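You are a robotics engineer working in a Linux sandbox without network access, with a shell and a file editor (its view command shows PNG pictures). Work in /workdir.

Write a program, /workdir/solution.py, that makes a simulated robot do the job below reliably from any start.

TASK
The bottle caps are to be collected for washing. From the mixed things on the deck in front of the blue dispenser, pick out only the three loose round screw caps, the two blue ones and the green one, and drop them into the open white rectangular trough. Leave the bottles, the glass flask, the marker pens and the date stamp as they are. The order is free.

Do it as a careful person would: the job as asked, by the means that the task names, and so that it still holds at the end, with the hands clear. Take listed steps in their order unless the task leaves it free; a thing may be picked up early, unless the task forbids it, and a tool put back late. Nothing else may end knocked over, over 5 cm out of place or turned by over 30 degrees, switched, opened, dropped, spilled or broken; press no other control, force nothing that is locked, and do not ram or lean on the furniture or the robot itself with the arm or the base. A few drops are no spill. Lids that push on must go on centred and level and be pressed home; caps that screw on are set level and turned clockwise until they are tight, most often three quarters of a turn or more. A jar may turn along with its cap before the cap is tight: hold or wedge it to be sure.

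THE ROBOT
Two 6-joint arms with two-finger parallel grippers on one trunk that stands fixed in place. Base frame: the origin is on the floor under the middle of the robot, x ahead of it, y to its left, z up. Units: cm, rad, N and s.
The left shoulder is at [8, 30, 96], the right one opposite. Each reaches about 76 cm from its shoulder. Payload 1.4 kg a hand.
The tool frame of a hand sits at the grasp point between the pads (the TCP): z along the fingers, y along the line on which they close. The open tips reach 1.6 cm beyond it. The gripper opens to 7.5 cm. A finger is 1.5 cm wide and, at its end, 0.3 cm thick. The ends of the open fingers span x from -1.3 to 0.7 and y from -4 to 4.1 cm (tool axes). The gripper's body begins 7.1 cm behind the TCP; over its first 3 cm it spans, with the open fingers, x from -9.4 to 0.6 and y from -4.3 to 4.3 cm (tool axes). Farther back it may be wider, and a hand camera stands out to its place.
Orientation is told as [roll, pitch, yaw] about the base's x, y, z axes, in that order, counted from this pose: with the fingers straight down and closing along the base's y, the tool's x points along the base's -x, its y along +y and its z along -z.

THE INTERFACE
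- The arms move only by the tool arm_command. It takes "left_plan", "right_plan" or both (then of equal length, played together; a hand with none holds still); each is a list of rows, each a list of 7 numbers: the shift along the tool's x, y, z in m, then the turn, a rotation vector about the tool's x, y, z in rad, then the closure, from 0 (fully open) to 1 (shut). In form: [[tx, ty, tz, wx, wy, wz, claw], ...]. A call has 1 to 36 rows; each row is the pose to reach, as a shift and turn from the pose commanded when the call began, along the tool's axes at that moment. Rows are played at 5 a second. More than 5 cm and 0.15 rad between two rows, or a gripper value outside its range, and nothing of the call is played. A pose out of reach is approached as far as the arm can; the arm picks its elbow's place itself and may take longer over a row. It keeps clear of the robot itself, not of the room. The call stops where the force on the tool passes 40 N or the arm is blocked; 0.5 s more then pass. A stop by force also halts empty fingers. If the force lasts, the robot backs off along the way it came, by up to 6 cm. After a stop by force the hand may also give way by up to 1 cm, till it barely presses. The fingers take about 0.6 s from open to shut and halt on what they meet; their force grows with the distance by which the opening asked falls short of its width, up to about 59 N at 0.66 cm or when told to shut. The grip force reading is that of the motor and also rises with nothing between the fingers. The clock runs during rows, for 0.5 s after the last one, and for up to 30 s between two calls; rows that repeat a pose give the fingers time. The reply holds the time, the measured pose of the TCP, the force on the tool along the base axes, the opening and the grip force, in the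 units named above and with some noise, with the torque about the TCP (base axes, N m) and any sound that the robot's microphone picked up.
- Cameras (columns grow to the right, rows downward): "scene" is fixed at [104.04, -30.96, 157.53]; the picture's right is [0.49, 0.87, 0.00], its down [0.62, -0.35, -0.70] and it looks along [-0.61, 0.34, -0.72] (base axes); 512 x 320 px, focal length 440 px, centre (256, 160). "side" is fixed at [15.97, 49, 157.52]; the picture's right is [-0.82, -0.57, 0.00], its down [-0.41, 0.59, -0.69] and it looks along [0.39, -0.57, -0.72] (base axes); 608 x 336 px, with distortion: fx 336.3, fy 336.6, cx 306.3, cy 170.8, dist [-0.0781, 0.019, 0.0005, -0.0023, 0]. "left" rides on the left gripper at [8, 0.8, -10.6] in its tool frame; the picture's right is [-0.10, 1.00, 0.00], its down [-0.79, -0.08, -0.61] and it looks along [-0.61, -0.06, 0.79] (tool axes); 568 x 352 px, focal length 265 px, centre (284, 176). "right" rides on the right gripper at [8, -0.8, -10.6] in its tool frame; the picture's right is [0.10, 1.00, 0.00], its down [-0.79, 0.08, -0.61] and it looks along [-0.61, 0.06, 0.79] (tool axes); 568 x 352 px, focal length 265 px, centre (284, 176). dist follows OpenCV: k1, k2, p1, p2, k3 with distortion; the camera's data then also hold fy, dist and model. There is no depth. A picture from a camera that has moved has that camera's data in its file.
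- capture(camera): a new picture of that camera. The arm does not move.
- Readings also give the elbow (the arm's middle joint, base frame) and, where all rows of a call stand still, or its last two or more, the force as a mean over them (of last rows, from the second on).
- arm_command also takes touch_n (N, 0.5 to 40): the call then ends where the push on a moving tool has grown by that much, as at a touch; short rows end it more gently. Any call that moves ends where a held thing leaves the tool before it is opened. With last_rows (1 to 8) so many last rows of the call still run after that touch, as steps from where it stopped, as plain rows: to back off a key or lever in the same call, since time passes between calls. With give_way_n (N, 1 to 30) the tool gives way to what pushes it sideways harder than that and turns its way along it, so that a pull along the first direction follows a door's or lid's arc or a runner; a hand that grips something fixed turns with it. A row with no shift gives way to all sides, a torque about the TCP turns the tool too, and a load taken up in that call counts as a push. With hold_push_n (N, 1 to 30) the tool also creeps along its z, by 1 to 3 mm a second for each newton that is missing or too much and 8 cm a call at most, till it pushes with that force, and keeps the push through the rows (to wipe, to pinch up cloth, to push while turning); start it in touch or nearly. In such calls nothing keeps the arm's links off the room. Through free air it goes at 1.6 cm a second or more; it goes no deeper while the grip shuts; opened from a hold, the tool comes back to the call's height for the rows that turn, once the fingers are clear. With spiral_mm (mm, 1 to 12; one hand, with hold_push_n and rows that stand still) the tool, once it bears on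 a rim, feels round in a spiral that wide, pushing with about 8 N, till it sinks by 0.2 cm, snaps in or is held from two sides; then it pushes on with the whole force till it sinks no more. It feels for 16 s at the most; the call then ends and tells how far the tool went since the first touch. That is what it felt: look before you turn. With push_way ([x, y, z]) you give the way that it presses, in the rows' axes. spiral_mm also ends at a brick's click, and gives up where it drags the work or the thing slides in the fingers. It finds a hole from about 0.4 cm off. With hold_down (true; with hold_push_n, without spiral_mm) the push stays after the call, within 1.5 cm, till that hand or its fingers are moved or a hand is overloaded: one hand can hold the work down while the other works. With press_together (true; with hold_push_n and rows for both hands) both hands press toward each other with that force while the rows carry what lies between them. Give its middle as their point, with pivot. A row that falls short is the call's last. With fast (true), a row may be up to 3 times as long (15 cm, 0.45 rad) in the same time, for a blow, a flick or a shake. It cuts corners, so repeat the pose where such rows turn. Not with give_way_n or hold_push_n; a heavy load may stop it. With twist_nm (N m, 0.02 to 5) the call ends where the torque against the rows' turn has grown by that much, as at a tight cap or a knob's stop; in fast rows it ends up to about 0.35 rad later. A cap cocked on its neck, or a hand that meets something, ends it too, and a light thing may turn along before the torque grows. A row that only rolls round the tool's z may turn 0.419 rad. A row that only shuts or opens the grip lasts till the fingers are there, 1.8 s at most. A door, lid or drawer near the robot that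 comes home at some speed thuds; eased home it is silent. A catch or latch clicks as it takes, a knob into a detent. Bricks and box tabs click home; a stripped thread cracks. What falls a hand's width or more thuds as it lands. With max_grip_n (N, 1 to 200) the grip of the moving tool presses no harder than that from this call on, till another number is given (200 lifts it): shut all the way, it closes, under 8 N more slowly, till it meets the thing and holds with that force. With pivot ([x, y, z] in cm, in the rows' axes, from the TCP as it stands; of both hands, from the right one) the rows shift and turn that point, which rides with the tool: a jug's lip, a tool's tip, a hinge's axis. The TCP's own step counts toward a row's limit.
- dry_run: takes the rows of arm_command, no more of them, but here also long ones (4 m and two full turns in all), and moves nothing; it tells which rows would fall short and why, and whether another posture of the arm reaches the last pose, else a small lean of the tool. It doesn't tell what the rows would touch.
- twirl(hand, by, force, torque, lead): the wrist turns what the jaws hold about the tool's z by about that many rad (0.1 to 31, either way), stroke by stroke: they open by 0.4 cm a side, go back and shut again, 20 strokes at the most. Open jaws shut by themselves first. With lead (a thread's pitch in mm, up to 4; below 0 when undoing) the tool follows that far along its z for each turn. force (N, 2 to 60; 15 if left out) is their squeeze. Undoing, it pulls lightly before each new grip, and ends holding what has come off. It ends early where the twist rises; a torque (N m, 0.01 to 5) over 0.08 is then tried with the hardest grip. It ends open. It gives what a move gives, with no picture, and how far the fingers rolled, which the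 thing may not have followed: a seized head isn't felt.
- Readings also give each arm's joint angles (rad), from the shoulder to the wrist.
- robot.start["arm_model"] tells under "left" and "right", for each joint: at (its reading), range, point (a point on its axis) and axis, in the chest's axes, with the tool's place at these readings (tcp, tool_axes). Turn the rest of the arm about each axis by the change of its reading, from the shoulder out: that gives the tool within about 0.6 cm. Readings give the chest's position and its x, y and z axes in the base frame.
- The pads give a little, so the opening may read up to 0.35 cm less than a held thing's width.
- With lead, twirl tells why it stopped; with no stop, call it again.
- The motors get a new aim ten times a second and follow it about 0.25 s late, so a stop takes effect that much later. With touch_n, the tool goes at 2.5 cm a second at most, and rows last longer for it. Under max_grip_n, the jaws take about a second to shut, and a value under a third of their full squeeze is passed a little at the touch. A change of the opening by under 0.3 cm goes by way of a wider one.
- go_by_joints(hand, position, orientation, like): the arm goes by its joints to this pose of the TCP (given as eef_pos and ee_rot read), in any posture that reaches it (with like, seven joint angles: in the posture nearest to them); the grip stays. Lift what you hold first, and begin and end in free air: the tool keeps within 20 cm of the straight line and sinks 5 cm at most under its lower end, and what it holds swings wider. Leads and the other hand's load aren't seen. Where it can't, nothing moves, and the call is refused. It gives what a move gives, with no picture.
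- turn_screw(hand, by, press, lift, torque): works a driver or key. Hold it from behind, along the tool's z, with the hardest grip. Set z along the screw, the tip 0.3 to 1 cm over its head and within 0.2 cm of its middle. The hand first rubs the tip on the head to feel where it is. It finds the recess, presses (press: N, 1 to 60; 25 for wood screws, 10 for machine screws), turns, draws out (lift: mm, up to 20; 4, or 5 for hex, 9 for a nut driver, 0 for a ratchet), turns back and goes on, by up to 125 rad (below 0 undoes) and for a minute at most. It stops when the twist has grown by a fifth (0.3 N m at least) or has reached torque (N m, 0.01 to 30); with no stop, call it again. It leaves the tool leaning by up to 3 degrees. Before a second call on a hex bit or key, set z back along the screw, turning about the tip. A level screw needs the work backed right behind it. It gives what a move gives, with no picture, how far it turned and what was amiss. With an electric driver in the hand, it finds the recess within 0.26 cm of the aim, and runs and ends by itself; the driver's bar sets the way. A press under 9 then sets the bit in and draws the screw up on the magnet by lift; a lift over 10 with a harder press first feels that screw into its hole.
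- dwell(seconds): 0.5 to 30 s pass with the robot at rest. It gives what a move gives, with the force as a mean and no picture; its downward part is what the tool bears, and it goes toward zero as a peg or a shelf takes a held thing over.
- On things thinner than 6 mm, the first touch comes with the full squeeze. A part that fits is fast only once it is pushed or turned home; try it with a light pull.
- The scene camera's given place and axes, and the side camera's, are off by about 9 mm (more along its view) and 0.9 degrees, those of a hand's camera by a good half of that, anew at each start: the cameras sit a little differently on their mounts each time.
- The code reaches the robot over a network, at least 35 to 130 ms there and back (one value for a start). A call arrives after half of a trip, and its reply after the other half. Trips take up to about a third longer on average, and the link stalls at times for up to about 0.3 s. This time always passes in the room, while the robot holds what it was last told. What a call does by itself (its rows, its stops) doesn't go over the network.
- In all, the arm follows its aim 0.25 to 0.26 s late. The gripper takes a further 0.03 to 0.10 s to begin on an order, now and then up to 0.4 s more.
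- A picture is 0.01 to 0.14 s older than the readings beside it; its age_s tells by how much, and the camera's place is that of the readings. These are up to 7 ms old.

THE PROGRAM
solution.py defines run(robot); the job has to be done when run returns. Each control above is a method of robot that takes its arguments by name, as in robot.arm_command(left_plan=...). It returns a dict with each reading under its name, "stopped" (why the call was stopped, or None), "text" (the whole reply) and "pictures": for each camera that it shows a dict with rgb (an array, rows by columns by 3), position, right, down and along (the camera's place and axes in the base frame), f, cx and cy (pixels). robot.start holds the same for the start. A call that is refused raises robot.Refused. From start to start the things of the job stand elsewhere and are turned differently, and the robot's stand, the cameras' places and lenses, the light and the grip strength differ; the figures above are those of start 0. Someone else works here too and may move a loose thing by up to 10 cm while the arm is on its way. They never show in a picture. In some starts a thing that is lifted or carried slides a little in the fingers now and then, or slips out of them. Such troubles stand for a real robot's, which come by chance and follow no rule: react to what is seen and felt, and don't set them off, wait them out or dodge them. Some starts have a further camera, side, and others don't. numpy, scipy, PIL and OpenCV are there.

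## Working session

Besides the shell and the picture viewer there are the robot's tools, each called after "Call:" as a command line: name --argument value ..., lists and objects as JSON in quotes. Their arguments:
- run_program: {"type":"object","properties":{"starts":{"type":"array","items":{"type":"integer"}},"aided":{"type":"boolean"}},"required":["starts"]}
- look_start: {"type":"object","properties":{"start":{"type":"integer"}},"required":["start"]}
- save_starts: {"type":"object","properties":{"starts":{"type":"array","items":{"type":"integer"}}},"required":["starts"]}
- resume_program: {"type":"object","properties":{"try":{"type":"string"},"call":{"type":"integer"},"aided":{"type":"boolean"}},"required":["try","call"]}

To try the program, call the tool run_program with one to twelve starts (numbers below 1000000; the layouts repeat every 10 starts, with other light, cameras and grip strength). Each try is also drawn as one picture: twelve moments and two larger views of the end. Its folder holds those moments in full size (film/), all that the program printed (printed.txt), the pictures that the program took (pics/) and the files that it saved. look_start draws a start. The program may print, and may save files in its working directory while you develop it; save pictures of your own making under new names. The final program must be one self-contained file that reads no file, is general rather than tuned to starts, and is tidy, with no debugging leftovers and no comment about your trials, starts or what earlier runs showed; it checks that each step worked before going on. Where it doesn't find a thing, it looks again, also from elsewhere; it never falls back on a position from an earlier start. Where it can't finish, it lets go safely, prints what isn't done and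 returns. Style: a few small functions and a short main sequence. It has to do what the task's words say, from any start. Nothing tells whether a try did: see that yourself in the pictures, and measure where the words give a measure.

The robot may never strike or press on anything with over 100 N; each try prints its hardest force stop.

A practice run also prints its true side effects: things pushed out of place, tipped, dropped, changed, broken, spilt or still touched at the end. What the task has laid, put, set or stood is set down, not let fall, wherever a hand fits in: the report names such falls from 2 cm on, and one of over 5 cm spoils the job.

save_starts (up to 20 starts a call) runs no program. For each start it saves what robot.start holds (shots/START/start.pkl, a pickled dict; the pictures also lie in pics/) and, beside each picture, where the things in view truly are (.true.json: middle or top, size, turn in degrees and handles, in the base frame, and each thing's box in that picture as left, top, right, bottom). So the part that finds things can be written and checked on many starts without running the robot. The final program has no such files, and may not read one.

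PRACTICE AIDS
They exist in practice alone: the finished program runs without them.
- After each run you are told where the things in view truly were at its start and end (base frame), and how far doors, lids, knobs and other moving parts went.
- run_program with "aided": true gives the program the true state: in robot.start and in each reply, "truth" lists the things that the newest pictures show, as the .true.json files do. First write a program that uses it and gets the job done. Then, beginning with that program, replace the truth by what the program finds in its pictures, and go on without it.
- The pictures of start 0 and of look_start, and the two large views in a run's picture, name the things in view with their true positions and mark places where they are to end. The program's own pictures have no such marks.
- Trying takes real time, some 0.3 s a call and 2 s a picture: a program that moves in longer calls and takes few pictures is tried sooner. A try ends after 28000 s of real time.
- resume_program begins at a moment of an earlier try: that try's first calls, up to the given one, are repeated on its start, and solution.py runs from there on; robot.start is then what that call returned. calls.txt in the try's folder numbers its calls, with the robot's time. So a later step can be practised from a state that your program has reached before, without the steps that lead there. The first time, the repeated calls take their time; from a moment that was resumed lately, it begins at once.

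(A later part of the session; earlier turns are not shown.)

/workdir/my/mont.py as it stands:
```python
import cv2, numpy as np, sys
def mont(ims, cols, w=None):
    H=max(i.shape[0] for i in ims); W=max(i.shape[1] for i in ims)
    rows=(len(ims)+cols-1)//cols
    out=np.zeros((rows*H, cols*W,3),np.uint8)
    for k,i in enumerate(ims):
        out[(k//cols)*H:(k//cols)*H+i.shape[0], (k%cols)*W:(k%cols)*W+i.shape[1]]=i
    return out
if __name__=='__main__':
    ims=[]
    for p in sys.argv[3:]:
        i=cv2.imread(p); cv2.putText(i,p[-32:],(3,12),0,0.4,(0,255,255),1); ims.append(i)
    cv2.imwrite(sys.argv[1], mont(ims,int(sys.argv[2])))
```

```bash
cd /workdir; ls runs/*; head -c 5000 runs/002_start3/printed.txt; cat runs/002_start3/calls.txt | head -20
```

```text
calls.txt
film
film.png
log.pkl
pics
printed.txt
solution.py
<class 'list'> [{'name': 'wide blue screw cap', 'centre': [68.0, 16.0, 87.0], 'size': [4.6, 4.6, 2.0], 'yaw': 0.0, 'tilt': 0, 'foot_top_z': [86.0, 88.0]}, {'name': 'white reagent trough', 'centre': [73.2, 0.6, 88.0], 'size': [12.7, 8.5, 4.0], 'yaw': -156.0, 'tilt': 0, 'foot_top_z': [86.0, 90.0]}, {'name': 'narrow 
right t 2.0 goal [ 39.7 -30.2 102.4] err [-0.13 -0.06 -1.78] rot [-0.   0.2 -0. ] F [-1.8, 0.7, -2.5] q [-0.005, 0.445, 0.0, 1.175, 1.529, 1.573, -0.005] None []
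t: 2.0
left_eef_pos: [39.82, 30.34, 88.54]
left_ee_rot: [0.009, -0.005, 0.002]
left_ft_force: [0.5, 0.6, -0.3]
left_wrist_torque: [-0.03, 0.01, 0.02]
left_grip_width: 7.5
left_finger_force: 0.1
left_joint angles: [-0.005, 0.466, 0.0, 1.627, 1.044, 1.58, -0.003]
left_elbow: [19.59, 29.91, 119.41]
right_eef_pos: [39.56, -30.26, 100.66]
right_ee_rot: [-0.002, 0.005, 0.0]
right_ft_force: [-1.8, 0.7, -2.5]
right_wrist_torque: [-0.04, -0.02, -0.03]
right_grip_width: 7.48
right_finger_force: 0.1
right_joint angles: [-0.005, 0.445, 0.0, 1.175, 1.529, 1.573, -0.005]
right_elbow: [19.17, -30.23, 119.9]
right hand out of reach, approached as far as the arm can: row 6 (row 6: joint 4 at its end (1 is at the shoulder); short by 1.4 cm and 0.0 rad)
right joints allow a turn about the tool's z of: [2.094, -2.094]
chest position: [-0.01, 0.01, 96.0]
chest axes: [[1.0, 0.0, 0.0], [0.0, 1.0, 0.0], [0.0, 0.0, 1.0]]
right t 3.1 goal [ 45 -16 110] err [ -3.98 -10.36  -7.42] rot [ -3.4  12.1 -20.8] F [-1.5, 0.4, -2.1] q [0.101, 0.447, 0.0, 1.08, 1.532, 1.559, -0.031] None []
taken dict_keys(['stopped', 'text', 'taken', 'truth', 'pictures'])
right t 4.8 goal [ 50 -12 106] err [ -3.93 -12.33  -7.63] rot [ -2.8  10.7 -20.3] F [-1.3, 0.0, 0.3] q [0.134, 0.452, 0.0, 1.239, 1.192, 1.557, -0.005] None []
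right t 6.9 goal [ 61.4 -16.   98.8] err [ -7.87 -15.77  -9.33] rot [ -2.9  11.4 -20. ] F [-3.4, 0.3, -0.5] q [-0.023, 0.728, 0.0, 1.162, 0.955, 1.627, 0.061] None []
right t 8.1 goal [ 65.2 -15.   94.8] err [ -9.67 -16.94  -7.21] rot [ -2.8  14.6 -19.9] F [3.7, 0.4, 0.1] q [-0.024, 0.731, 0.0, 1.244, 0.773, 1.627, 0.056] stopped in row 4 (right hand): the force on the tool passed its limit at 40 N (the readings are from after the stop); the commanded pose is now the measured one []
right t 9.4 goal [ 69.1 -14.   92.8] err [-12.97 -18.02  -5.4 ] rot [ -3.3  19.8 -20.1] F [-7.5, 0.7, 14.8] q [-0.024, 0.703, 0.0, 1.318, 0.674, 1.634, 0.054] None []
right t 10.7 goal [ 72.  -13.2  91.8] err [-15.3  -18.81  -4.53] rot [ -3.8  23.5 -19.5] F [-20.8, 2.0, 23.0] q [-0.026, 0.721, 0.0, 1.292, 0.674, 1.628, 0.042] None []
every row is in reach
right t 12.7 goal [ 63.3 -15.5  96.8] err [ -9.4  -16.36  -7.77] rot [ -3.2  15.6 -19.8] F [1.8, -0.2, -1.4] q [-0.024, 0.721, 0.0, 1.192, 0.906, 1.627, 0.056] None []
right t 15.1 goal [ 40 -30 104] err [-2.73 -5.58 -4.54] rot [ -2.9   4.5 -15.5] F [5.1, -0.2, 1.6] q [-0.164, 0.426, 0.0, 1.264, 1.527, 1.623, 0.108] None []
left t 16.9 goal [ 39.8  30.3 102.5] err [-0.05 -0.05 -1.34] rot [ 0.  -0.5 -0.1] F [-0.5, 0.7, 0.5] q [-0.003, 0.438, 0.0, 1.159, 1.531, 1.58, -0.003] None []
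t: 16.9
left_eef_pos: [39.77, 30.27, 101.2]
left_ee_rot: [0.009, -0.014, 0.0]
left_ft_force: [-0.5, 0.7, 0.5]
left_wrist_torque: [-0.01, 0.05, -0.04]
left_grip_width: 7.5
left_finger_force: 0.0
left_joint angles: [-0.003, 0.438, 0.0, 1.159, 1.531, 1.58, -0.003]
left_elbow: [19.58, 29.95, 119.8]
left hand out of reach, approached as far as the arm can: row 6 (row 6: joint 4 at its end (1 is at the shoulder); short by 1.4 cm and 0.0 rad)
right_eef_pos: [37.26, -35.59, 99.46]
right_ee_rot: [-0.061, 0.07, -0.272]
right_ft_force: [4.0, -0.6, 1.7]
right_wrist_torque: [-0.01, -0.03, 0.04]
right_grip_width: 7.51
right_finger_force: 0.1
right_joint angles: [-0.164, 0.426, 0.0, 1.264, 1.527, 1.623, 0.108]
right_elbow: [18.72, -32.1, 120.3]
left joints allow a turn about the tool's z of: [2.094, -2.094]
chest position: [-0.0, 0.01, 95.99]
chest axes: [[1.0, 0.0, 0.0], [0.0, 1.0, 0.0], [0.0, 0.0, 1.0]]
stops so far: 1, the hardest at 40 N
left t 18.1 goal [ 45  16 110] err [-3.96 10.44 -7.03] rot [ 3.4 11.1 20.9] F [-3.6, 0.6, -2.3] q [0.101, 0.436, 0.0, 1.077, 1.531, 1.562, -0.031] None []
taken dict_keys(['stopped', 'text', 'taken', 'truth', 'pictures'])
left t 19.7 goal [ 50  12 106] err [-3.79 12.48 -7.52] rot [ 2.9 10.5 20.6] F [-0.3, 0.6, 1.7] q [0.133, 0.454, 0.0, 1.234, 1.19, 1.56, -0.003] None []
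left t 21.5 goal [56.3 18.6 99. ] err [-7.93 14.09 -7.87] rot [ 2.8 10.5 19.9] F [-0.7, 0.2, 1.0] q [-0.047, 0.485, 0.0, 1.484, 0.859, 1.632, 0.061] None []
left t 23.0 goal [60.2 17.8 95. ] err [-9.66 15.38 -7.02] rot [ 2.4 12.5 19.4] F [-1.0, -0.1, 12.8] q [-0.056, 0.497, 0.0, 1.62, 0.597, 1.623, 0.042] None []
left t 24.2 goal [64.1 16.9 93. ] err [-13.3   16.25  -5.44] rot [ 2.6 18.5 16.8] F [-15.5, 0.9, 30.8] q [-0.061, 0.476, 0.0, 1.679, 0.513, 1.595, -0.002] None []
left t 25.2 goal [67.  16.2 92. ] err [-17.79  16.58  -4.28] rot [ 2.8 26.5 15.3] F [-0.1, -0.5, 5.41 2.0 s arm_command
2 3.1 s arm_command
3 3.2 s capture
4 4.8 s arm_command
5 4.9 s capture
6 6.9 s arm_command
7 6.9 s capture
8 8.1 s arm_command
9 8.2 s capture
10 9.4 s arm_command
11 9.5 s capture
12 10.7 s arm_command
13 10.7 s capture
14 10.8 s capture
15 10.9 s capture
16 10.9 s dry_run
17 12.7 s arm_command
18 12.8 s capture
19 15.1 s arm_command
20 16.9 s arm_command
```

```bash
cd /workdir; cat > my/armlib.py <<'E'
import numpy as np, pickle, time
from scipy.spatial.transform import Rotation as Rot
R0=np.diag([-1.,1,-1])
LOG=[]
def orient(az,tilt): return Rot.from_euler('ZY',[az,-tilt]).as_matrix()@R0
class Arm:
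    def __init__(s,robot,h):
        s.robot,s.h,s.r,s.claw=robot,h,robot.start,0.
        s.cp,s.cR=s.p,s.R
        m=robot.start['arm_model'][h]; P=np.array(m['point'])+robot.start['chest position']
        s.base=P[0,:2]; s.r0=np.linalg.norm(P[1,:2]-P[0,:2]); s.z0=P[1,2]
        s.L1=np.linalg.norm(P[3]-P[1]); s.L2=np.linalg.norm(P[4]-P[3])
        A=np.array(m['tool_axes']); tcp=np.array(m['tcp'])+robot.start['chest position']
        s.w=A@(P[4]-tcp); s.L3=(P[5]-P[4])@A[2]
    def slack(s,p,R):
        w5=p+R@(s.w+[0,0,s.L3]); rad=w5[:2]-s.base; r=np.linalg.norm(rad); u=rad/r
        d=np.array([R[:2,2]@u,R[2,2]]); d/=np.linalg.norm(d)
        j4=np.array([r-s.r0,w5[2]-s.z0])-s.L3*d
        return s.L1+s.L2-np.linalg.norm(j4)
    @property
    def p(s): return np.array(s.r[s.h+'_eef_pos'])
    @property
    def R(s): return Rot.from_euler('xyz',s.r[s.h+'_ee_rot']).as_matrix()@R0
    def move(s,p,R,claw=None,step=2.5,hold=1,**kw):
        if claw is not None: s.claw=claw
        p=np.array(p,float)
        d=s.cR.T@(p-s.cp); w=Rot.from_matrix(s.cR.T@R).as_rotvec()
        n=int(max(1,np.ceil(np.linalg.norm(d)/step),np.ceil(np.linalg.norm(w)/0.1)))
        rows=[[*(d*k/n/100),*(w*k/n),s.claw] for k in list(range(1,n+1))+[n]*hold]
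        s.r=s.robot.arm_command(**{s.h+'_plan':rows},**kw)
        s.cp,s.cR=p,R
        print(s.h,'t',s.r['t'],'goal',np.round(p,1),'slack %.1f'%s.slack(p,R),'err',np.round(s.p-p,2),'rot',np.round(np.degrees(Rot.from_matrix(s.R@R.T).as_rotvec()),1),'F',s.r[s.h+'_ft_force'],'q',s.r[s.h+'_joint angles'],s.r[s.h+'_grip_width'],s.r['stopped'])
        if s.r['stopped'] or 'out of reach' in s.r['text']:
            print([l for l in s.r['text'].split('\n') if 'reach' in l]); s.cp,s.cR=s.p,s.R
    def shot(s,cam=None):
        r=s.robot.capture(camera=cam or s.h); LOG.append((s.h,cam or s.h,r,s.r)); return r
E
cat my/armlib.py > solution.py; cat >> solution.py <<'E'
def run(robot):
    T={t['name']:t for t in robot.start['truth']}
    for h,sg,name in (('right',-1,'sterile water bottle cap'),('left',1,'wide blue screw cap')):
        a=Arm(robot,h); print(a.w,a.L1,a.L2,a.L3)
        base=np.array([6,30*sg])
        c=np.array(T[name]['centre']); az=np.arctan2(*(c[:2]-base)[::-1]); u=np.array([np.cos(az),np.sin(az),0])
        a.move(a.cp+[0,0,10],a.cR)
        a.move([44,22*sg,104],orient(-sg*0.25,0.3)); r=a.shot()
        a.move([48,10*sg,108],orient(-sg*0.4,0.45)); a.shot()
        a.move([52,10*sg,100],orient(-sg*0.4,0.35)); a.shot()
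        a.move(c-u*12+[0,0,12],orient(az,0.5)); a.shot()
        a.move(c-u*8+[0,0,8],orient(az,0.65)); a.shot()
        a.move(c-u*4+[0,0,6],orient(az,0.8)); a.shot()
        a.move(c-u*1+[0,0,5],orient(az,0.9)); a.shot(); a.shot('scene'); a.shot('side')
        print(robot.dry_run(**{h+'_plan':[[0,0,0.02,0,0,0,0],[0,0,0.04,0,0,0,0]]})['text'])
        a.move(c-u*12+[0,0,12],orient(az,0.5),claw=1); a.shot()
        a.move([40,30*sg,102],orient(0,0.2),claw=0)
    pickle.dump(LOG,open('log.pkl','wb'))
E
```

```text
(no output)
```

Call:
run_program --starts '[3]' --aided true

```text
start 3: the program ran to its end; ended at 34 s after 42 calls; force stops 0; side effects: none; picture: runs/003_start3/film.png
truly, at the start (base frame, cm): wide blue screw cap middle [68.0, 16.0, 87.0], turned 0.0 degrees; white reagent trough middle [73.2, 0.6, 88.0], turned -156.0 degrees; narrow blue screw cap middle [62.0, 6.0, 87.0], turned 0.0 degrees; sterile water bottle cap middle [73.0, -13.0, 86.8], turned 0.0 degrees; blue marker pen middle [62.0, -29.8, 86.9], turned 10.0 degrees; blue marker cap middle [62.9, -34.9, 86.9], turned 10.0 degrees; blue bottle middle [71.1, 24.4, 94.6], turned 176.0 degrees; black marker pen middle [82.0, -16.5, 86.9], turned 20.0 degrees; black marker cap middle [80.2, -11.6, 86.9], turned 20.0 degrees
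truly, at the end (base frame, cm): wide blue screw cap middle [68.0, 16.0, 87.0], turned 0.0 degrees; white reagent trough middle [73.2, 0.6, 88.0], turned -156.0 degrees; narrow blue screw cap middle [62.0, 6.0, 87.0], turned 0.0 degrees; sterile water bottle cap middle [73.0, -13.0, 86.8], turned 0.0 degrees; blue marker pen middle [62.0, -29.8, 86.9], turned 10.0 degrees; blue marker cap middle [62.9, -34.9, 86.9], turned 10.0 degrees; blue bottle middle [71.1, 24.4, 94.6], turned 176.0 degrees
truly, parts that move: dispenser plate carrier slides from 0 (shut) to 148 (open) mm: 0 at the start, 0 to 0 on the way, 0 at the end
.81  1.44 -6.99] rot [  3.  -11.7   0.1] F [-0.7, 0.0, -4.5] q [0.248, 1.246, 0.0, 0.222, 0.963, 1.571, -0.002] 0.0 None
['right hand out of reach, approached as far as the arm can: row 2 (row 2: the arm is stretched; short by 2.0 cm and 0.052 rad)']
right t 16.8 goal [ 40. -30. 102.] slack 7.8 err [0.32 0.06 0.78] rot [ 0.9 -2.8 -0.2] F [3.5, 0.5, 2.0] q [-0.005, 0.23, 0.0, 1.361, 1.3, 1.557, 0.002] 7.47 None
[ -4.396945   0.064975 -24.024531] 26.39911172748053 25.223944972981528 7.392179999999991
left t 18.4 goal [39.8 30.3 98.5] slack 6.8 err [ 0.02 -0.03 -0.45] rot [-0.   0.5 -0.1] F [-0.7, -0.7, -0.8] q [-0.003, 0.438, 0.0, 1.286, 1.421, 1.58, -0.003] 7.5 None
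left t 20.1 goal [ 44.  22. 104.] slack 4.8 err [-0.12  0.15 -0.73] rot [0.5 1.2 0.7] F [0.1, 0.9, -2.2] q [0.206, 0.394, 0.0, 1.126, 1.344, 1.564, -0.033] 7.5 None
left t 22.2 goal [ 48.  10. 108.] slack -0.4 err [0.09 0.88 0.02] rot [-0.7 -1.3  0.7] F [-7.4, 4.1, -6.4] q [0.429, 0.703, 0.0, 0.459, 1.504, 1.587, 0.037] 7.5 None
['left hand out of reach, approached as far as the arm can: row 6 (row 6: joint 4 at its end (1 is at the shoulder); short by 1.2 cm and 0.017 rad)']
left t 23.6 goal [ 52.  10. 100.] slack -0.6 err [-0.1  -0.36  0.89] rot [-1.  -2.9  0.1] F [-5.0, 0.4, -1.9] q [0.421, 0.939, 0.0, 0.323, 1.475, 1.583, 0.019] 7.5 None
['left hand out of reach, approached as far as the arm can: row 4 (row 4: joint 4 at its end (1 is at the shoulder); short by 1.0 cm and 0.017 rad)']
left t 25.4 goal [56.3 18.6 99. ] slack 2.2 err [-1.5   0.68 -1.14] rot [ 1.6  4.4 -0.1] F [5.7, -1.7, 2.3] q [0.218, 0.735, 0.0, 0.834, 1.154, 1.578, -0.01] 7.5 None
left t 26.8 goal [60.2 17.8 95. ] slack 4.3 err [-1.7   0.74 -1.42] rot [ 1.6  4.7 -0.1] F [3.2, -1.8, 0.2] q [0.218, 0.719, 0.0, 1.077, 0.782, 1.576, -0.01] 7.5 None
left t 28.1 goal [64.1 16.9 93. ] slack 5.0 err [-1.72  0.77 -0.46] rot [ 1.1  3.  -0.1] F [5.8, -2.0, 2.0] q [0.216, 0.728, 0.0, 1.185, 0.483, 1.573, -0.01] 7.5 None
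left t 29.3 goal [67.  16.2 92. ] slack 4.9 err [-1.97  0.88 -0.67] rot [1.4 3.3 0. ] F [-4.0, 0.6, 1.3] q [0.216, 0.784, 0.0, 1.189, 0.332, 1.574, -0.01] 7.5 None
every row is in reach
left t 31.6 goal [56.3 18.6 99. ] slack 2.2 err [-1.44  0.77 -0.89] rot [ 1.4  3.8 -0.1] F [-12.8, 1.8, -6.0] q [0.216, 0.726, 0.0, 0.845, 1.141, 1.576, -0.012] 0.0 None
left t 34.3 goal [ 40.  30. 102.] slack 7.8 err [-0.9   0.43  0.4 ] rot [ 1.   4.1 -0.1] F [4.2, -0.2, 1.7] q [-0.003, 0.298, 0.0, 1.292, 1.422, 1.588, -0.009] 7.5 None
```

```bash
cd /workdir; head -n 22 runs/003_start3/printed.txt | cut -c1-260; ls runs/003_start3/pics | grep png | tr '\n' ' '; python3 my/mont.py my/a.png 3 $(ls runs/003_start3/pics/*.png | grep -v 000_ | head -9)
```

```text
[-4.393584e+00 -9.316000e-03 -2.402491e+01] 26.399321960989834 25.223088629269814 7.395698000000006
right t 1.8 goal [ 39.7 -30.2  98.4] slack 6.8 err [-0.05 -0.05 -0.6 ] rot [-0.   0.9  0. ] F [-0.1, 0.6, -2.2] q [-0.005, 0.442, 0.0, 1.293, 1.424, 1.573, -0.005] 7.48 None
right t 3.5 goal [ 44. -22. 104.] slack 4.8 err [-0.15 -0.15 -0.56] rot [-0.1  1.1 -0.4] F [1.1, 0.1, -0.2] q [0.202, 0.393, 0.0, 1.124, 1.346, 1.555, -0.038] 7.48 None
right t 5.4 goal [ 48. -10. 108.] slack -0.4 err [-0.56 -1.14  0.15] rot [ 0.4 -0.4 -0.6] F [-4.9, -2.5, -3.2] q [0.428, 0.688, 0.0, 0.475, 1.522, 1.585, 0.037] 7.48 None
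['right hand out of reach, approached as far as the arm can: row 6 (row 6: joint 4 at its end (1 is at the shoulder); short by 1.2 cm and 0.017 rad)']
right t 6.8 goal [ 52. -10. 100.] slack -0.6 err [-1.56 -0.15  2.13] rot [ 0.5 -1.5 -0.3] F [0.1, 0.3, 1.5] q [0.422, 0.908, 0.0, 0.323, 1.532, 1.583, 0.023] 7.48 None
['right hand out of reach, approached as far as the arm can: row 4 (row 4: joint 4 at its end (1 is at the shoulder); short by 2.4 cm and 0.035 rad)']
right t 7.8 goal [ 61.4 -16.   98.8] slack -2.5 err [-9.03  4.66  2.14] rot [-2.   5.7  6.7] F [-2.4, -0.9, -0.8] q [0.386, 0.953, 0.0, 0.293, 1.501, 1.581, 0.017] 7.48 None
["right hand out of reach, approached as far as the arm can: row 2 (row 2: the arm can't take that pose from this posture; short by 2.2 cm and 0.035 rad)"]
right t 9.5 goal [ 65.2 -15.   94.8] slack -0.7 err [-3.72  0.92  0.88] rot [-1.6  4.4  2. ] F [-1.7, -0.3, 0.4] q [0.281, 1.112, 0.0, 0.265, 1.196, 1.574, -0.005] 7.48 None
["right hand out of reach, approached as far as the arm can: row 5 (row 5: the arm can't take that pose from this posture; short by 1.3 cm and 0.017 rad)"]
right t 11.1 goal [ 69.1 -14.   92.8] slack -0.1 err [-0.32 -0.09 -0.93] rot [-0.3  1.2  0.1] F [0.2, 0.4, 0.0] q [0.248, 1.26, 0.0, 0.229, 0.876, 1.567, -0.002] 7.48 None
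right t 11.9 goal [ 72.  -13.2  91.8] slack -0.4 err [-3.17 -0.82  0.14] rot [-1.7  6.7  0.1] F [-0.2, 0.4, -0.2] q [0.248, 1.26, 0.0, 0.227, 0.874, 1.567, -0.002] 7.48 None
['right hand out of reach, approached as far as the arm can: row 1 (row 1: the arm is stretched; short by 1.8 cm and 0.052 rad)']
right hand would fall short: row 1, 2 (row 1: the arm is stretched; short by 1.8 cm and 0.0 rad; no clear posture reaches the last pose from here; it does with the tool turned by [0.332, -0.297, 0.262] rad about the base axes)
right t 13.2 goal [ 61.4 -16.   98.8] slack -2.5 err [ 5.81  1.44 -6.99] rot [  3.  -11.7   0.1] F [-0.7, 0.0, -4.5] q [0.248, 1.246, 0.0, 0.222, 0.963, 1.571, -0.002] 0.0 None
['right hand out of reach, approached as far as the arm can: row 2 (row 2: the arm is stretched; short by 2.0 cm and 0.052 rad)']
right t 16.8 goal [ 40. -30. 102.] slack 7.8 err [0.32 0.06 0.78] rot [ 0.9 -2.8 -0.2] F [3.5, 0.5, 2.0] q [-0.005, 0.23, 0.0, 1.361, 1.3, 1.557, 0.002] 7.47 None
[ -4.396945   0.064975 -24.024531] 26.39911172748053 25.223944972981528 7.392179999999991
left t 18.4 goal [39.8 30.3 98.5] slack 6.8 err [ 0.02 -0.03 -0.45] rot [-0.   0.5 -0.1] F [-0.7, -0.7, -0.8] q [-0.003, 0.438, 0.0, 1.286, 1.421, 1.58, -0.003] 7.5 None
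left t 20.1 goal [ 44.  22. 104.] slack 4.8 err [-0.12  0.15 -0.73] rot [0.5 1.2 0.7] F [0.1, 0.9, -2.2] q [0.206, 0.394, 0.0, 1.126, 1.344, 1.564, -0.033] 7.5 None
left t 22.2 goal [ 48.  10. 108.] slack -0.4 err [0.09 0.88 0.02] rot [-0.7 -1.3  0.7] F [-7.4, 4.1, -6.4] q [0.429, 0.703, 0.0, 0.459, 1.504, 1.587, 0.037] 7.5 None
000_left.png 000_right.png 000_scene.png 000_side.png 003_right.png 006_right.png 008_right.png 010_right.png 012_right.png 015_right.png 017_right.png 018_scene.png 019_side.png 022_right.png 027_left.png 029_left.png 032_left.png 034_left.png 036_left.png 038_left.png 041_left.png 042_scene.png 043_side.png 046_left.png 
```

View /workdir/my/a.png

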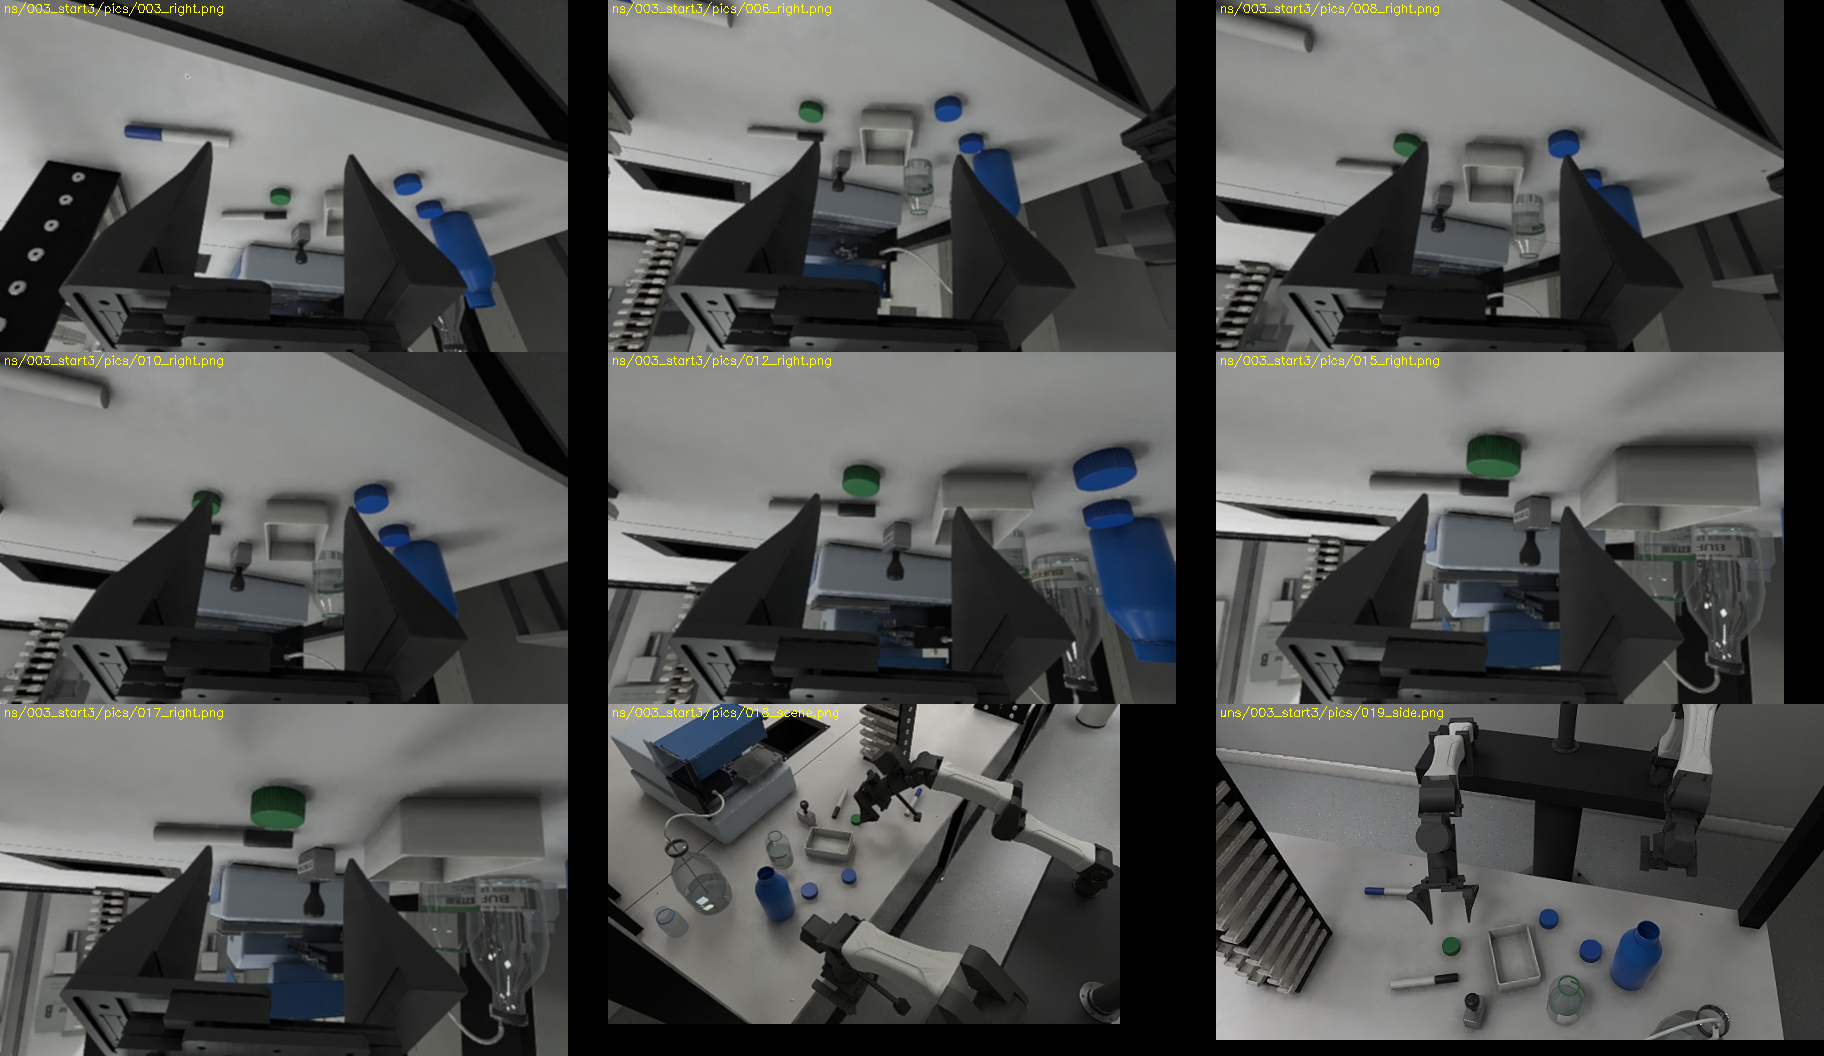

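```bash
cd /workdir; cat > my/z.py <<'E'
import cv2, numpy as np, pickle, sys
from mont import mont
L=pickle.load(open('runs/003_start3/log.pkl','rb'))
print(L[1][2]['truth'][:2], L[1][2]['taken'])
def proj(c,P):
    d=np.asarray(P,float)-c['position']; z=d@c['along']
    return np.stack([c['cx']+c['f']*(d@c['right'])/z, c['cy']+c['f']*(d@c['down'])/z],-1)
caps=[((68,16),2.3,2),((62,6),2.1,2),((73,-13),1.9,1.7)]
ims=[]
for k in [1,5,13,16]:
    h,cam,r,rd=L[k]; c=r['pictures'][cam]
    im=cv2.resize(c['rgb'][:220,:,::-1],None,fx=1.6,fy=1.6,interpolation=cv2.INTER_CUBIC)
    a=np.linspace(0,2*np.pi,40)
    def pl(P): cv2.polylines(im,[(proj(c,P)*1.6*16).astype(np.int32)],True,(0,0,255),1,cv2.LINE_AA,4)
    for (x,y),R,H in caps:
        for z in (86,86+H): pl(np.c_[x+R*np.cos(a),y+R*np.sin(a),0*a+z])
    t=np.radians(-156); M=np.array([[np.cos(t),-np.sin(t)],[np.sin(t),np.cos(t)]])
    q=np.array([[1,1],[1,-1],[-1,-1],[-1,1]])*[6.35,4.25]@M.T+[73.2,0.6]
    for z in (86,90): pl(np.c_[q,np.full(4,z)])
    ims.append(im)
cv2.imwrite('my/a.png',mont(ims,2))
E
python3 my/z.py
```

```text
[{'name': 'wide blue screw cap', 'centre': [68.0, 16.0, 87.0], 'size': [4.6, 4.6, 2.0], 'yaw': 0.0, 'tilt': 0, 'foot_top_z': [86.0, 88.0]}, {'name': 'white reagent trough', 'centre': [73.2, 0.6, 88.0], 'size': [12.7, 8.5, 4.0], 'yaw': -156.0, 'tilt': 0, 'foot_top_z': [86.0, 90.0]}] 
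```

View /workdir/my/a.png

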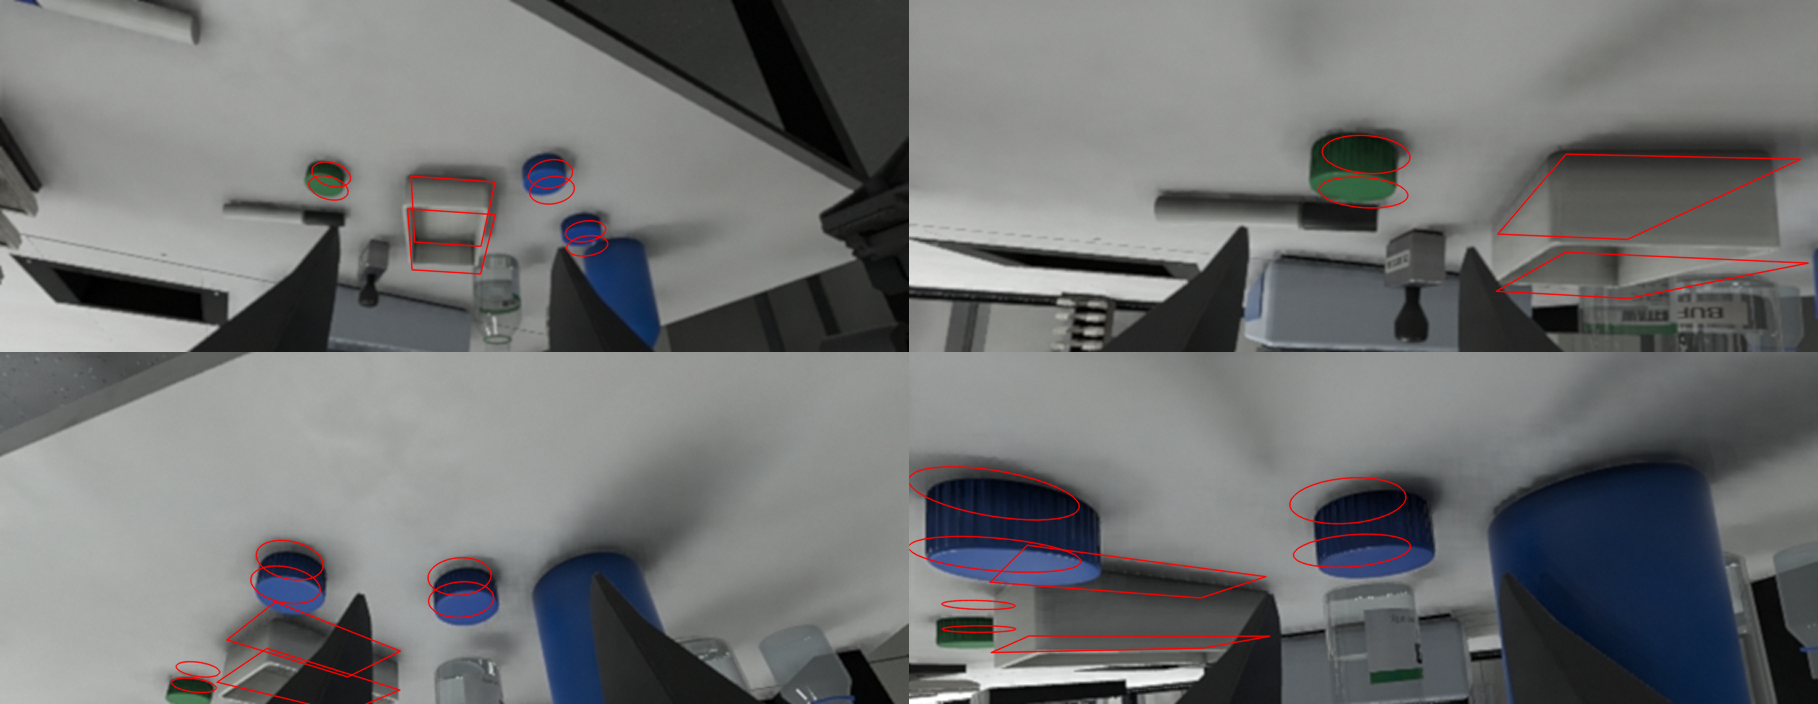

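Call:
save_starts --starts '[20,21,22,23,24,25,26,27,28,29,30,31,32,33,34,35,36,37,38,39]'

```text
shots/20: start.pkl, pics/000_scene.true.json, pics/000_right.true.json, pics/000_left.true.json, pics/000_side.true.json
shots/21: start.pkl, pics/000_scene.true.json, pics/000_right.true.json, pics/000_left.true.json, pics/000_side.true.json
shots/22: start.pkl, pics/000_scene.true.json, pics/000_right.true.json, pics/000_left.true.json, pics/000_side.true.json
shots/23: start.pkl, pics/000_scene.true.json, pics/000_right.true.json, pics/000_left.true.json, pics/000_side.true.json
shots/24: start.pkl, pics/000_scene.true.json, pics/000_right.true.json, pics/000_left.true.json, pics/000_side.true.json
shots/25: start.pkl, pics/000_scene.true.json, pics/000_right.true.json, pics/000_left.true.json, pics/000_side.true.json
shots/26: start.pkl, pics/000_scene.true.json, pics/000_right.true.json, pics/000_left.true.json, pics/000_side.true.json
shots/27: start.pkl, pics/000_scene.true.json, pics/000_right.true.json, pics/000_left.true.json, pics/000_side.true.json
shots/28: start.pkl, pics/000_scene.true.json, pics/000_right.true.json, pics/000_left.true.json, pics/000_side.true.json
shots/29: start.pkl, pics/000_scene.true.json, pics/000_right.true.json, pics/000_left.true.json, pics/000_side.true.json
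shots/30: start.pkl, pics/000_scene.true.json, pics/000_right.true.json, pics/000_left.true.json, pics/000_side.true.json
shots/31: start.pkl, pics/000_scene.true.json, pics/000_right.true.json, pics/000_left.true.json, pics/000_side.true.json
shots/32: start.pkl, pics/000_scene.true.json, pics/000_right.true.json, pics/000_left.true.json, pics/000_side.true.json
shots/33: start.pkl, pics/000_scene.true.json, pics/000_right.true.json, pics/000_left.true.json, pics/000_side.true.json
shots/34: start.pkl, pics/000_scene.true.json, pics/000_right.true.json, pics/000_left.true.json, pics/000_side.true.json
shots/35: start.pkl, pics/000_scene.true.json, pics/000_right.true.json, pics/000_left.true.json, pics/000_side.true.json
shots/36: start.pkl, pics/000_scene.true.json, pics/000_right.true.json, pics/000_left.true.json, pics/000_side.true.json
shots/37: start.pkl, pics/000_scene.true.json, pics/000_right.true.json, pics/000_left.true.json, pics/000_side.true.json
shots/38: start.pkl, pics/000_scene.true.json, pics/000_right.true.json, pics/000_left.true.json, pics/000_side.true.json
shots/39: start.pkl, pics/000_scene.true.json, pics/000_right.true.json, pics/000_left.true.json, pics/000_side.true.json
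```

Call:
save_starts --starts '[40,41,42,43,44,45,46,47,48,49,50,51,52,53,54,55,56,57,58,59]'

```text
shots/40: start.pkl, pics/000_scene.true.json, pics/000_right.true.json, pics/000_left.true.json, pics/000_side.true.json
shots/41: start.pkl, pics/000_scene.true.json, pics/000_right.true.json, pics/000_left.true.json, pics/000_side.true.json
shots/42: start.pkl, pics/000_scene.true.json, pics/000_right.true.json, pics/000_left.true.json, pics/000_side.true.json
shots/43: start.pkl, pics/000_scene.true.json, pics/000_right.true.json, pics/000_left.true.json, pics/000_side.true.json
shots/44: start.pkl, pics/000_scene.true.json, pics/000_right.true.json, pics/000_left.true.json, pics/000_side.true.json
shots/45: start.pkl, pics/000_scene.true.json, pics/000_right.true.json, pics/000_left.true.json, pics/000_side.true.json
shots/46: start.pkl, pics/000_scene.true.json, pics/000_right.true.json, pics/000_left.true.json, pics/000_side.true.json
shots/47: start.pkl, pics/000_scene.true.json, pics/000_right.true.json, pics/000_left.true.json, pics/000_side.true.json
shots/48: start.pkl, pics/000_scene.true.json, pics/000_right.true.json, pics/000_left.true.json, pics/000_side.true.json
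shots/49: start.pkl, pics/000_scene.true.json, pics/000_right.true.json, pics/000_left.true.json, pics/000_side.true.json
shots/50: start.pkl, pics/000_scene.true.json, pics/000_right.true.json, pics/000_left.true.json, pics/000_side.true.json
shots/51: start.pkl, pics/000_scene.true.json, pics/000_right.true.json, pics/000_left.true.json, pics/000_side.true.json
shots/52: start.pkl, pics/000_scene.true.json, pics/000_right.true.json, pics/000_left.true.json, pics/000_side.true.json
shots/53: start.pkl, pics/000_scene.true.json, pics/000_right.true.json, pics/000_left.true.json, pics/000_side.true.json
shots/54: start.pkl, pics/000_scene.true.json, pics/000_right.true.json, pics/000_left.true.json, pics/000_side.true.json
shots/55: start.pkl, pics/000_scene.true.json, pics/000_right.true.json, pics/000_left.true.json, pics/000_side.true.json
shots/56: start.pkl, pics/000_scene.true.json, pics/000_right.true.json, pics/000_left.true.json, pics/000_side.true.json
shots/57: start.pkl, pics/000_scene.true.json, pics/000_right.true.json, pics/000_left.true.json, pics/000_side.true.json
shots/58: start.pkl, pics/000_scene.true.json, pics/000_right.true.json, pics/000_left.true.json, pics/000_side.true.json
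shots/59: start.pkl, pics/000_scene.true.json, pics/000_right.true.json, pics/000_left.true.json, pics/000_side.true.json
```

Call:
save_starts --starts '[60,61,62,63,64,65,66,67,68,69,70,71,72,73,74,75,76,77,78,79]'

```text
shots/60: start.pkl, pics/000_scene.true.json, pics/000_right.true.json, pics/000_left.true.json, pics/000_side.true.json
shots/61: start.pkl, pics/000_scene.true.json, pics/000_right.true.json, pics/000_left.true.json, pics/000_side.true.json
shots/62: start.pkl, pics/000_scene.true.json, pics/000_right.true.json, pics/000_left.true.json, pics/000_side.true.json
shots/63: start.pkl, pics/000_scene.true.json, pics/000_right.true.json, pics/000_left.true.json, pics/000_side.true.json
shots/64: start.pkl, pics/000_scene.true.json, pics/000_right.true.json, pics/000_left.true.json, pics/000_side.true.json
shots/65: start.pkl, pics/000_scene.true.json, pics/000_right.true.json, pics/000_left.true.json, pics/000_side.true.json
shots/66: start.pkl, pics/000_scene.true.json, pics/000_right.true.json, pics/000_left.true.json, pics/000_side.true.json
shots/67: start.pkl, pics/000_scene.true.json, pics/000_right.true.json, pics/000_left.true.json, pics/000_side.true.json
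shots/68: start.pkl, pics/000_scene.true.json, pics/000_right.true.json, pics/000_left.true.json, pics/000_side.true.json
shots/69: start.pkl, pics/000_scene.true.json, pics/000_right.true.json, pics/000_left.true.json, pics/000_side.true.json
shots/70: start.pkl, pics/000_scene.true.json, pics/000_right.true.json, pics/000_left.true.json, pics/000_side.true.json
shots/71: start.pkl, pics/000_scene.true.json, pics/000_right.true.json, pics/000_left.true.json, pics/000_side.true.json
shots/72: start.pkl, pics/000_scene.true.json, pics/000_right.true.json, pics/000_left.true.json, pics/000_side.true.json
shots/73: start.pkl, pics/000_scene.true.json, pics/000_right.true.json, pics/000_left.true.json, pics/000_side.true.json
shots/74: start.pkl, pics/000_scene.true.json, pics/000_right.true.json, pics/000_left.true.json, pics/000_side.true.json
shots/75: start.pkl, pics/000_scene.true.json, pics/000_right.true.json, pics/000_left.true.json, pics/000_side.true.json
shots/76: start.pkl, pics/000_scene.true.json, pics/000_right.true.json, pics/000_left.true.json, pics/000_side.true.json
shots/77: start.pkl, pics/000_scene.true.json, pics/000_right.true.json, pics/000_left.true.json, pics/000_side.true.json
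shots/78: start.pkl, pics/000_scene.true.json, pics/000_right.true.json, pics/000_left.true.json, pics/000_side.true.json
shots/79: start.pkl, pics/000_scene.true.json, pics/000_right.true.json, pics/000_left.true.json, pics/000_side.true.json
```

```bash
cd /workdir; cat > my/data.py <<'E'
import pickle, json, glob, numpy as np
def load(i):
    s=pickle.load(open(f'/workdir/shots/{i}/start.pkl','rb')); T={}; B={}
    for f in glob.glob(f'/workdir/shots/{i}/pics/*.true.json'):
        cam=f.split('_')[-1].split('.')[0]
        for t in json.load(open(f))['things']:
            T[t['name']]=t
            if 'box' in t: B[cam,t['name']]=t['box']
    return s,T,B
CAPN=['wide blue screw cap','narrow blue screw cap','sterile water bottle cap']
E
cat > my/z.py <<'E'
from data import *
import cv2
from mont import mont
ims=[]; n=0
for i in range(80):
    s,T,B=load(i)
    if 'side' not in s['pictures']: print(i,'no side')
    miss=[(cam,k[:6]) for cam in ('scene','side') for k in CAPN+['white reagent trough'] if (cam,k) not in B and cam in s['pictures']]
    if miss: print(i,miss)
    for cam in ('scene','side'):
        if (cam,'white reagent trough') in B and i>=20 and len(ims)<72:
            b=B[cam,'white reagent trough']; u,v=(b[0]+b[2])//2,(b[1]+b[3])//2
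            im=np.pad(s['pictures'][cam]['rgb'][...,::-1],((100,100),(100,100),(0,0)))[v+50:v+150,u+25:u+175].copy()
            cv2.putText(im,f'{i}{cam[1]}',(2,10),0,0.35,(0,255,255),1); ims.append(im)
cv2.imwrite('my/a.png',cv2.resize(mont(ims,9),None,fx=1.35,fy=1.35,interpolation=cv2.INTER_CUBIC))
print({k:v for k,v in T.items() if 'stamp' in k or 'sterile' in k}.keys())
names=set()
for i in range(80): names|=set(load(i)[1])
print(names)
print([load(i)[1]['white reagent trough']['centre']==load(i%10)[1]['white reagent trough']['centre'] for i in range(80)].count(False))
E
python3 my/z.py
```

```text
dict_keys(['sterile water bottle cap', 'date stamp'])
{'date stamp', 'tall glass flask', 'blue marker cap', 'blue bottle', 'black marker pen', 'clear microplate', 'black marker cap', 'narrow blue screw cap', 'blue marker pen', 'white reagent trough', 'small blue-capped bottle', 'wide blue screw cap', 'sterile water bottle cap'}
0
```

View /workdir/my/a.png

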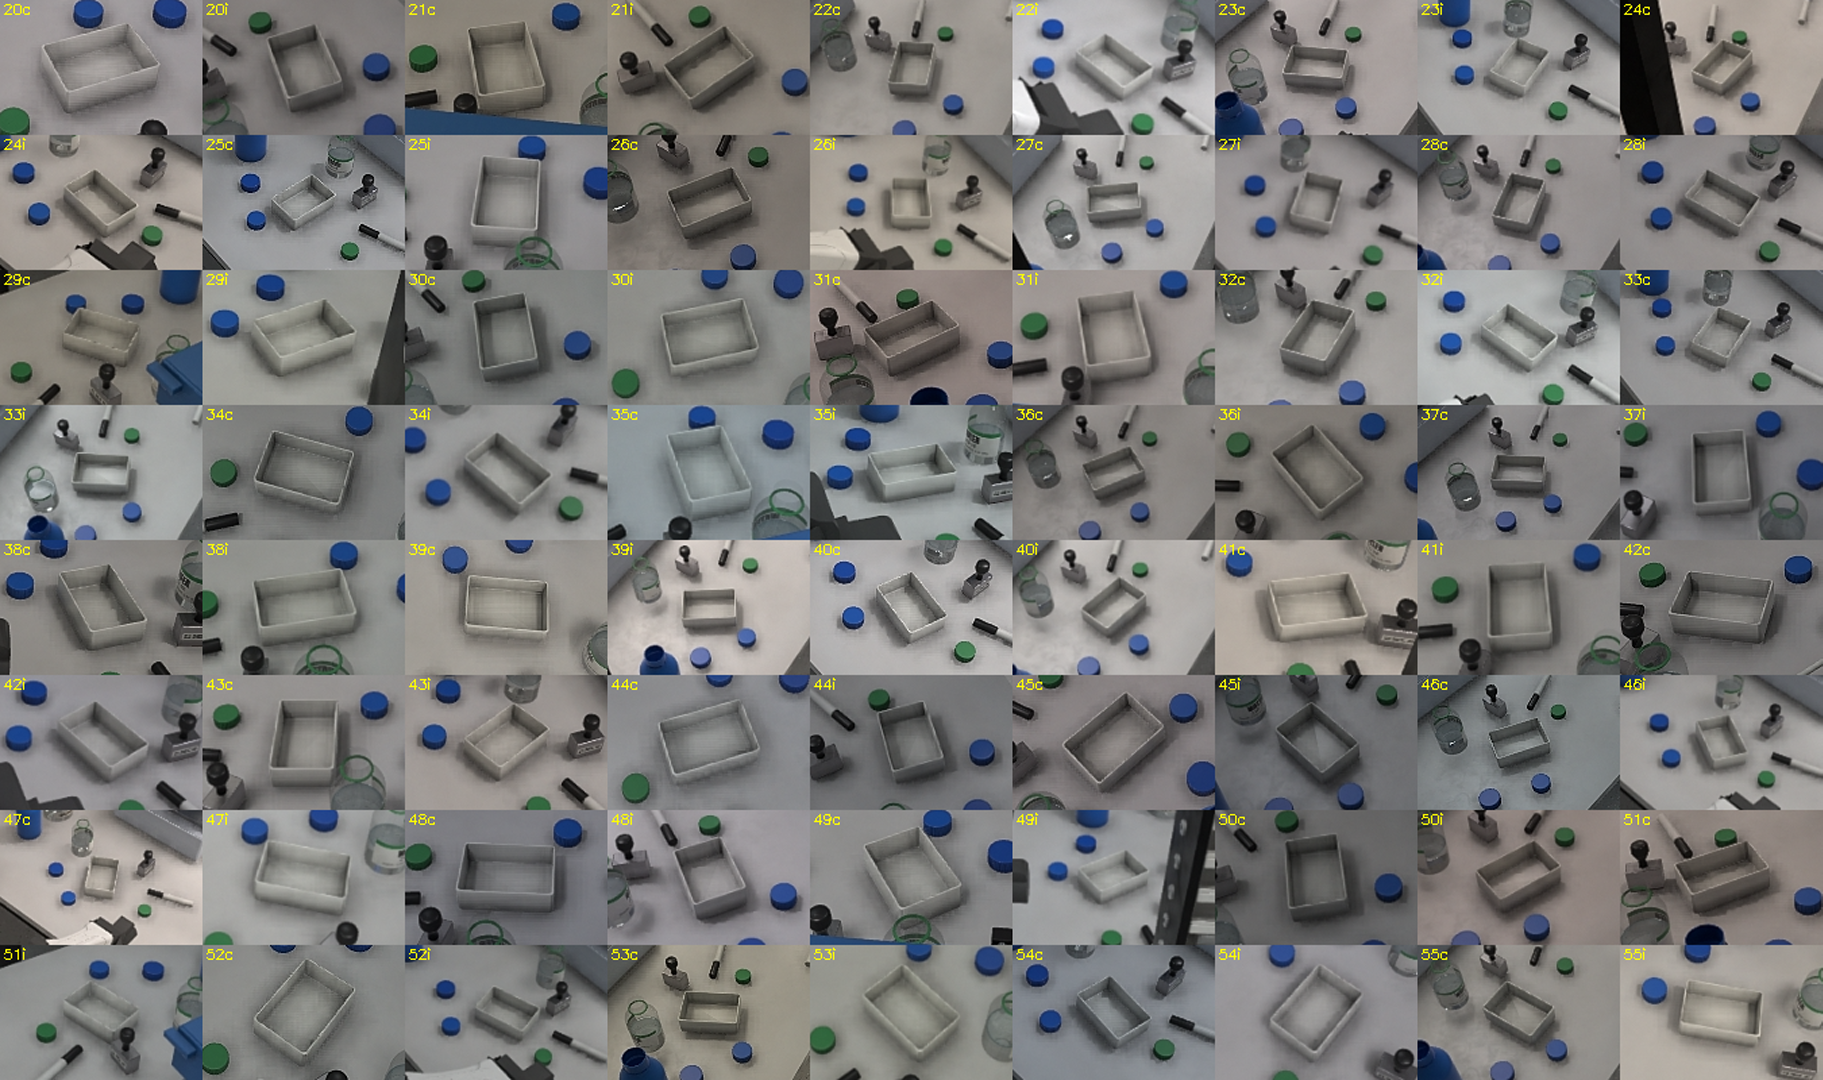

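```bash
cd /workdir; cat > my/z.py <<'E'
from data import *
import cv2, collections
np.set_printoptions(precision=2,suppress=True,linewidth=150)
M=collections.Counter(); D=collections.defaultdict(list); W=[]
for i in range(80):
    s,T,B=load(i)
    for k,c in s['pictures'].items(): M[k,c.get('model'),c['rgb'].shape]+=1
    for (cam,n),b in B.items():
        if cam in('scene','side') and (n in CAPN or n in('blue bottle','blue marker cap')):
            im=s['pictures'][cam]['rgb'].astype(float)
            g=im.reshape(-1,3); br=g[g.sum(1)>np.percentile(g.sum(1),70)]; wb=np.median(br,0); W.append(wb)
            im=im/wb
            u,v=(b[0]+b[2])//2,(b[1]+b[3])//2
            D[n].append(np.median(im[max(v-2,0):v+2,max(u-2,0):u+2].reshape(-1,3),0))
print(M)
print(np.percentile(W,[0,5,50,95,100],axis=0))
for n,d in D.items():
    d=np.array(d); print(n); r,g,b=d.T
    print(np.percentile(np.c_[d,(b-r)/(b+r),(b-g)/(b+g),(g-r)/(g+r)],[0,5,50,95,100],axis=0))
print([s['pictures'][k]['f'] for k in ('left','right')], {load(i)[0]['pictures']['left']['f'] for i in range(80)})
E
python3 my/z.py
```

```text
Counter({('scene', None, (320, 512, 3)): 80, ('right', None, (352, 568, 3)): 80, ('left', None, (352, 568, 3)): 80, ('side', 'radial', (336, 608, 3)): 80})
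[[106.   105.   106.  ]
 [124.   123.   118.  ]
 [151.   149.   146.  ]
 [186.   183.   181.35]
 [214.   204.   196.  ]]
wide blue screw cap
[[0.12 0.35 0.75 0.25 0.18 0.07]
 [0.14 0.35 0.77 0.27 0.2  0.08]
 [0.19 0.4  0.85 0.63 0.36 0.35]
 [0.53 0.62 0.94 0.7  0.38 0.45]
 [0.6  0.7  1.   0.73 0.39 0.5 ]]
narrow blue screw cap
[[0.16 0.41 0.8  0.32 0.21 0.12]
 [0.17 0.42 0.84 0.38 0.24 0.15]
 [0.21 0.47 0.91 0.62 0.32 0.38]
 [0.42 0.57 0.97 0.68 0.34 0.45]
 [0.5  0.63 0.99 0.7  0.36 0.47]]
sterile water bottle cap
[[ 0.29  0.59  0.39  0.08 -0.25  0.25]
 [ 0.3   0.64  0.41  0.09 -0.24  0.27]
 [ 0.34  0.68  0.44  0.12 -0.21  0.33]
 [ 0.4   0.72  0.48  0.16 -0.18  0.38]
 [ 0.43  0.74  0.51  0.17 -0.17  0.4 ]]
blue marker cap
[[nan nan nan nan nan nan]
 [nan nan nan nan nan nan]
 [nan nan nan nan nan nan]
 [nan nan nan nan nan nan]
 [nan nan nan nan nan nan]]
blue bottle
[[0.   0.01 0.13 0.11 0.08 0.04]
 [0.05 0.18 0.37 0.59 0.3  0.32]
 [0.14 0.37 0.71 0.69 0.32 0.47]
 [0.18 0.45 0.86 0.8  0.35 0.63]
 [0.59 0.67 0.92 1.   0.8  1.  ]]
[264.7, 264.7] {264.7}
numpy/_core/fromnumeric.py:3860: RuntimeWarning: Mean of empty slice.
  return _methods._mean(a, axis=axis, dtype=dtype,
numpy/_core/_methods.py:136: RuntimeWarning: invalid value encountered in divide
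  ret = um.true_divide(
```

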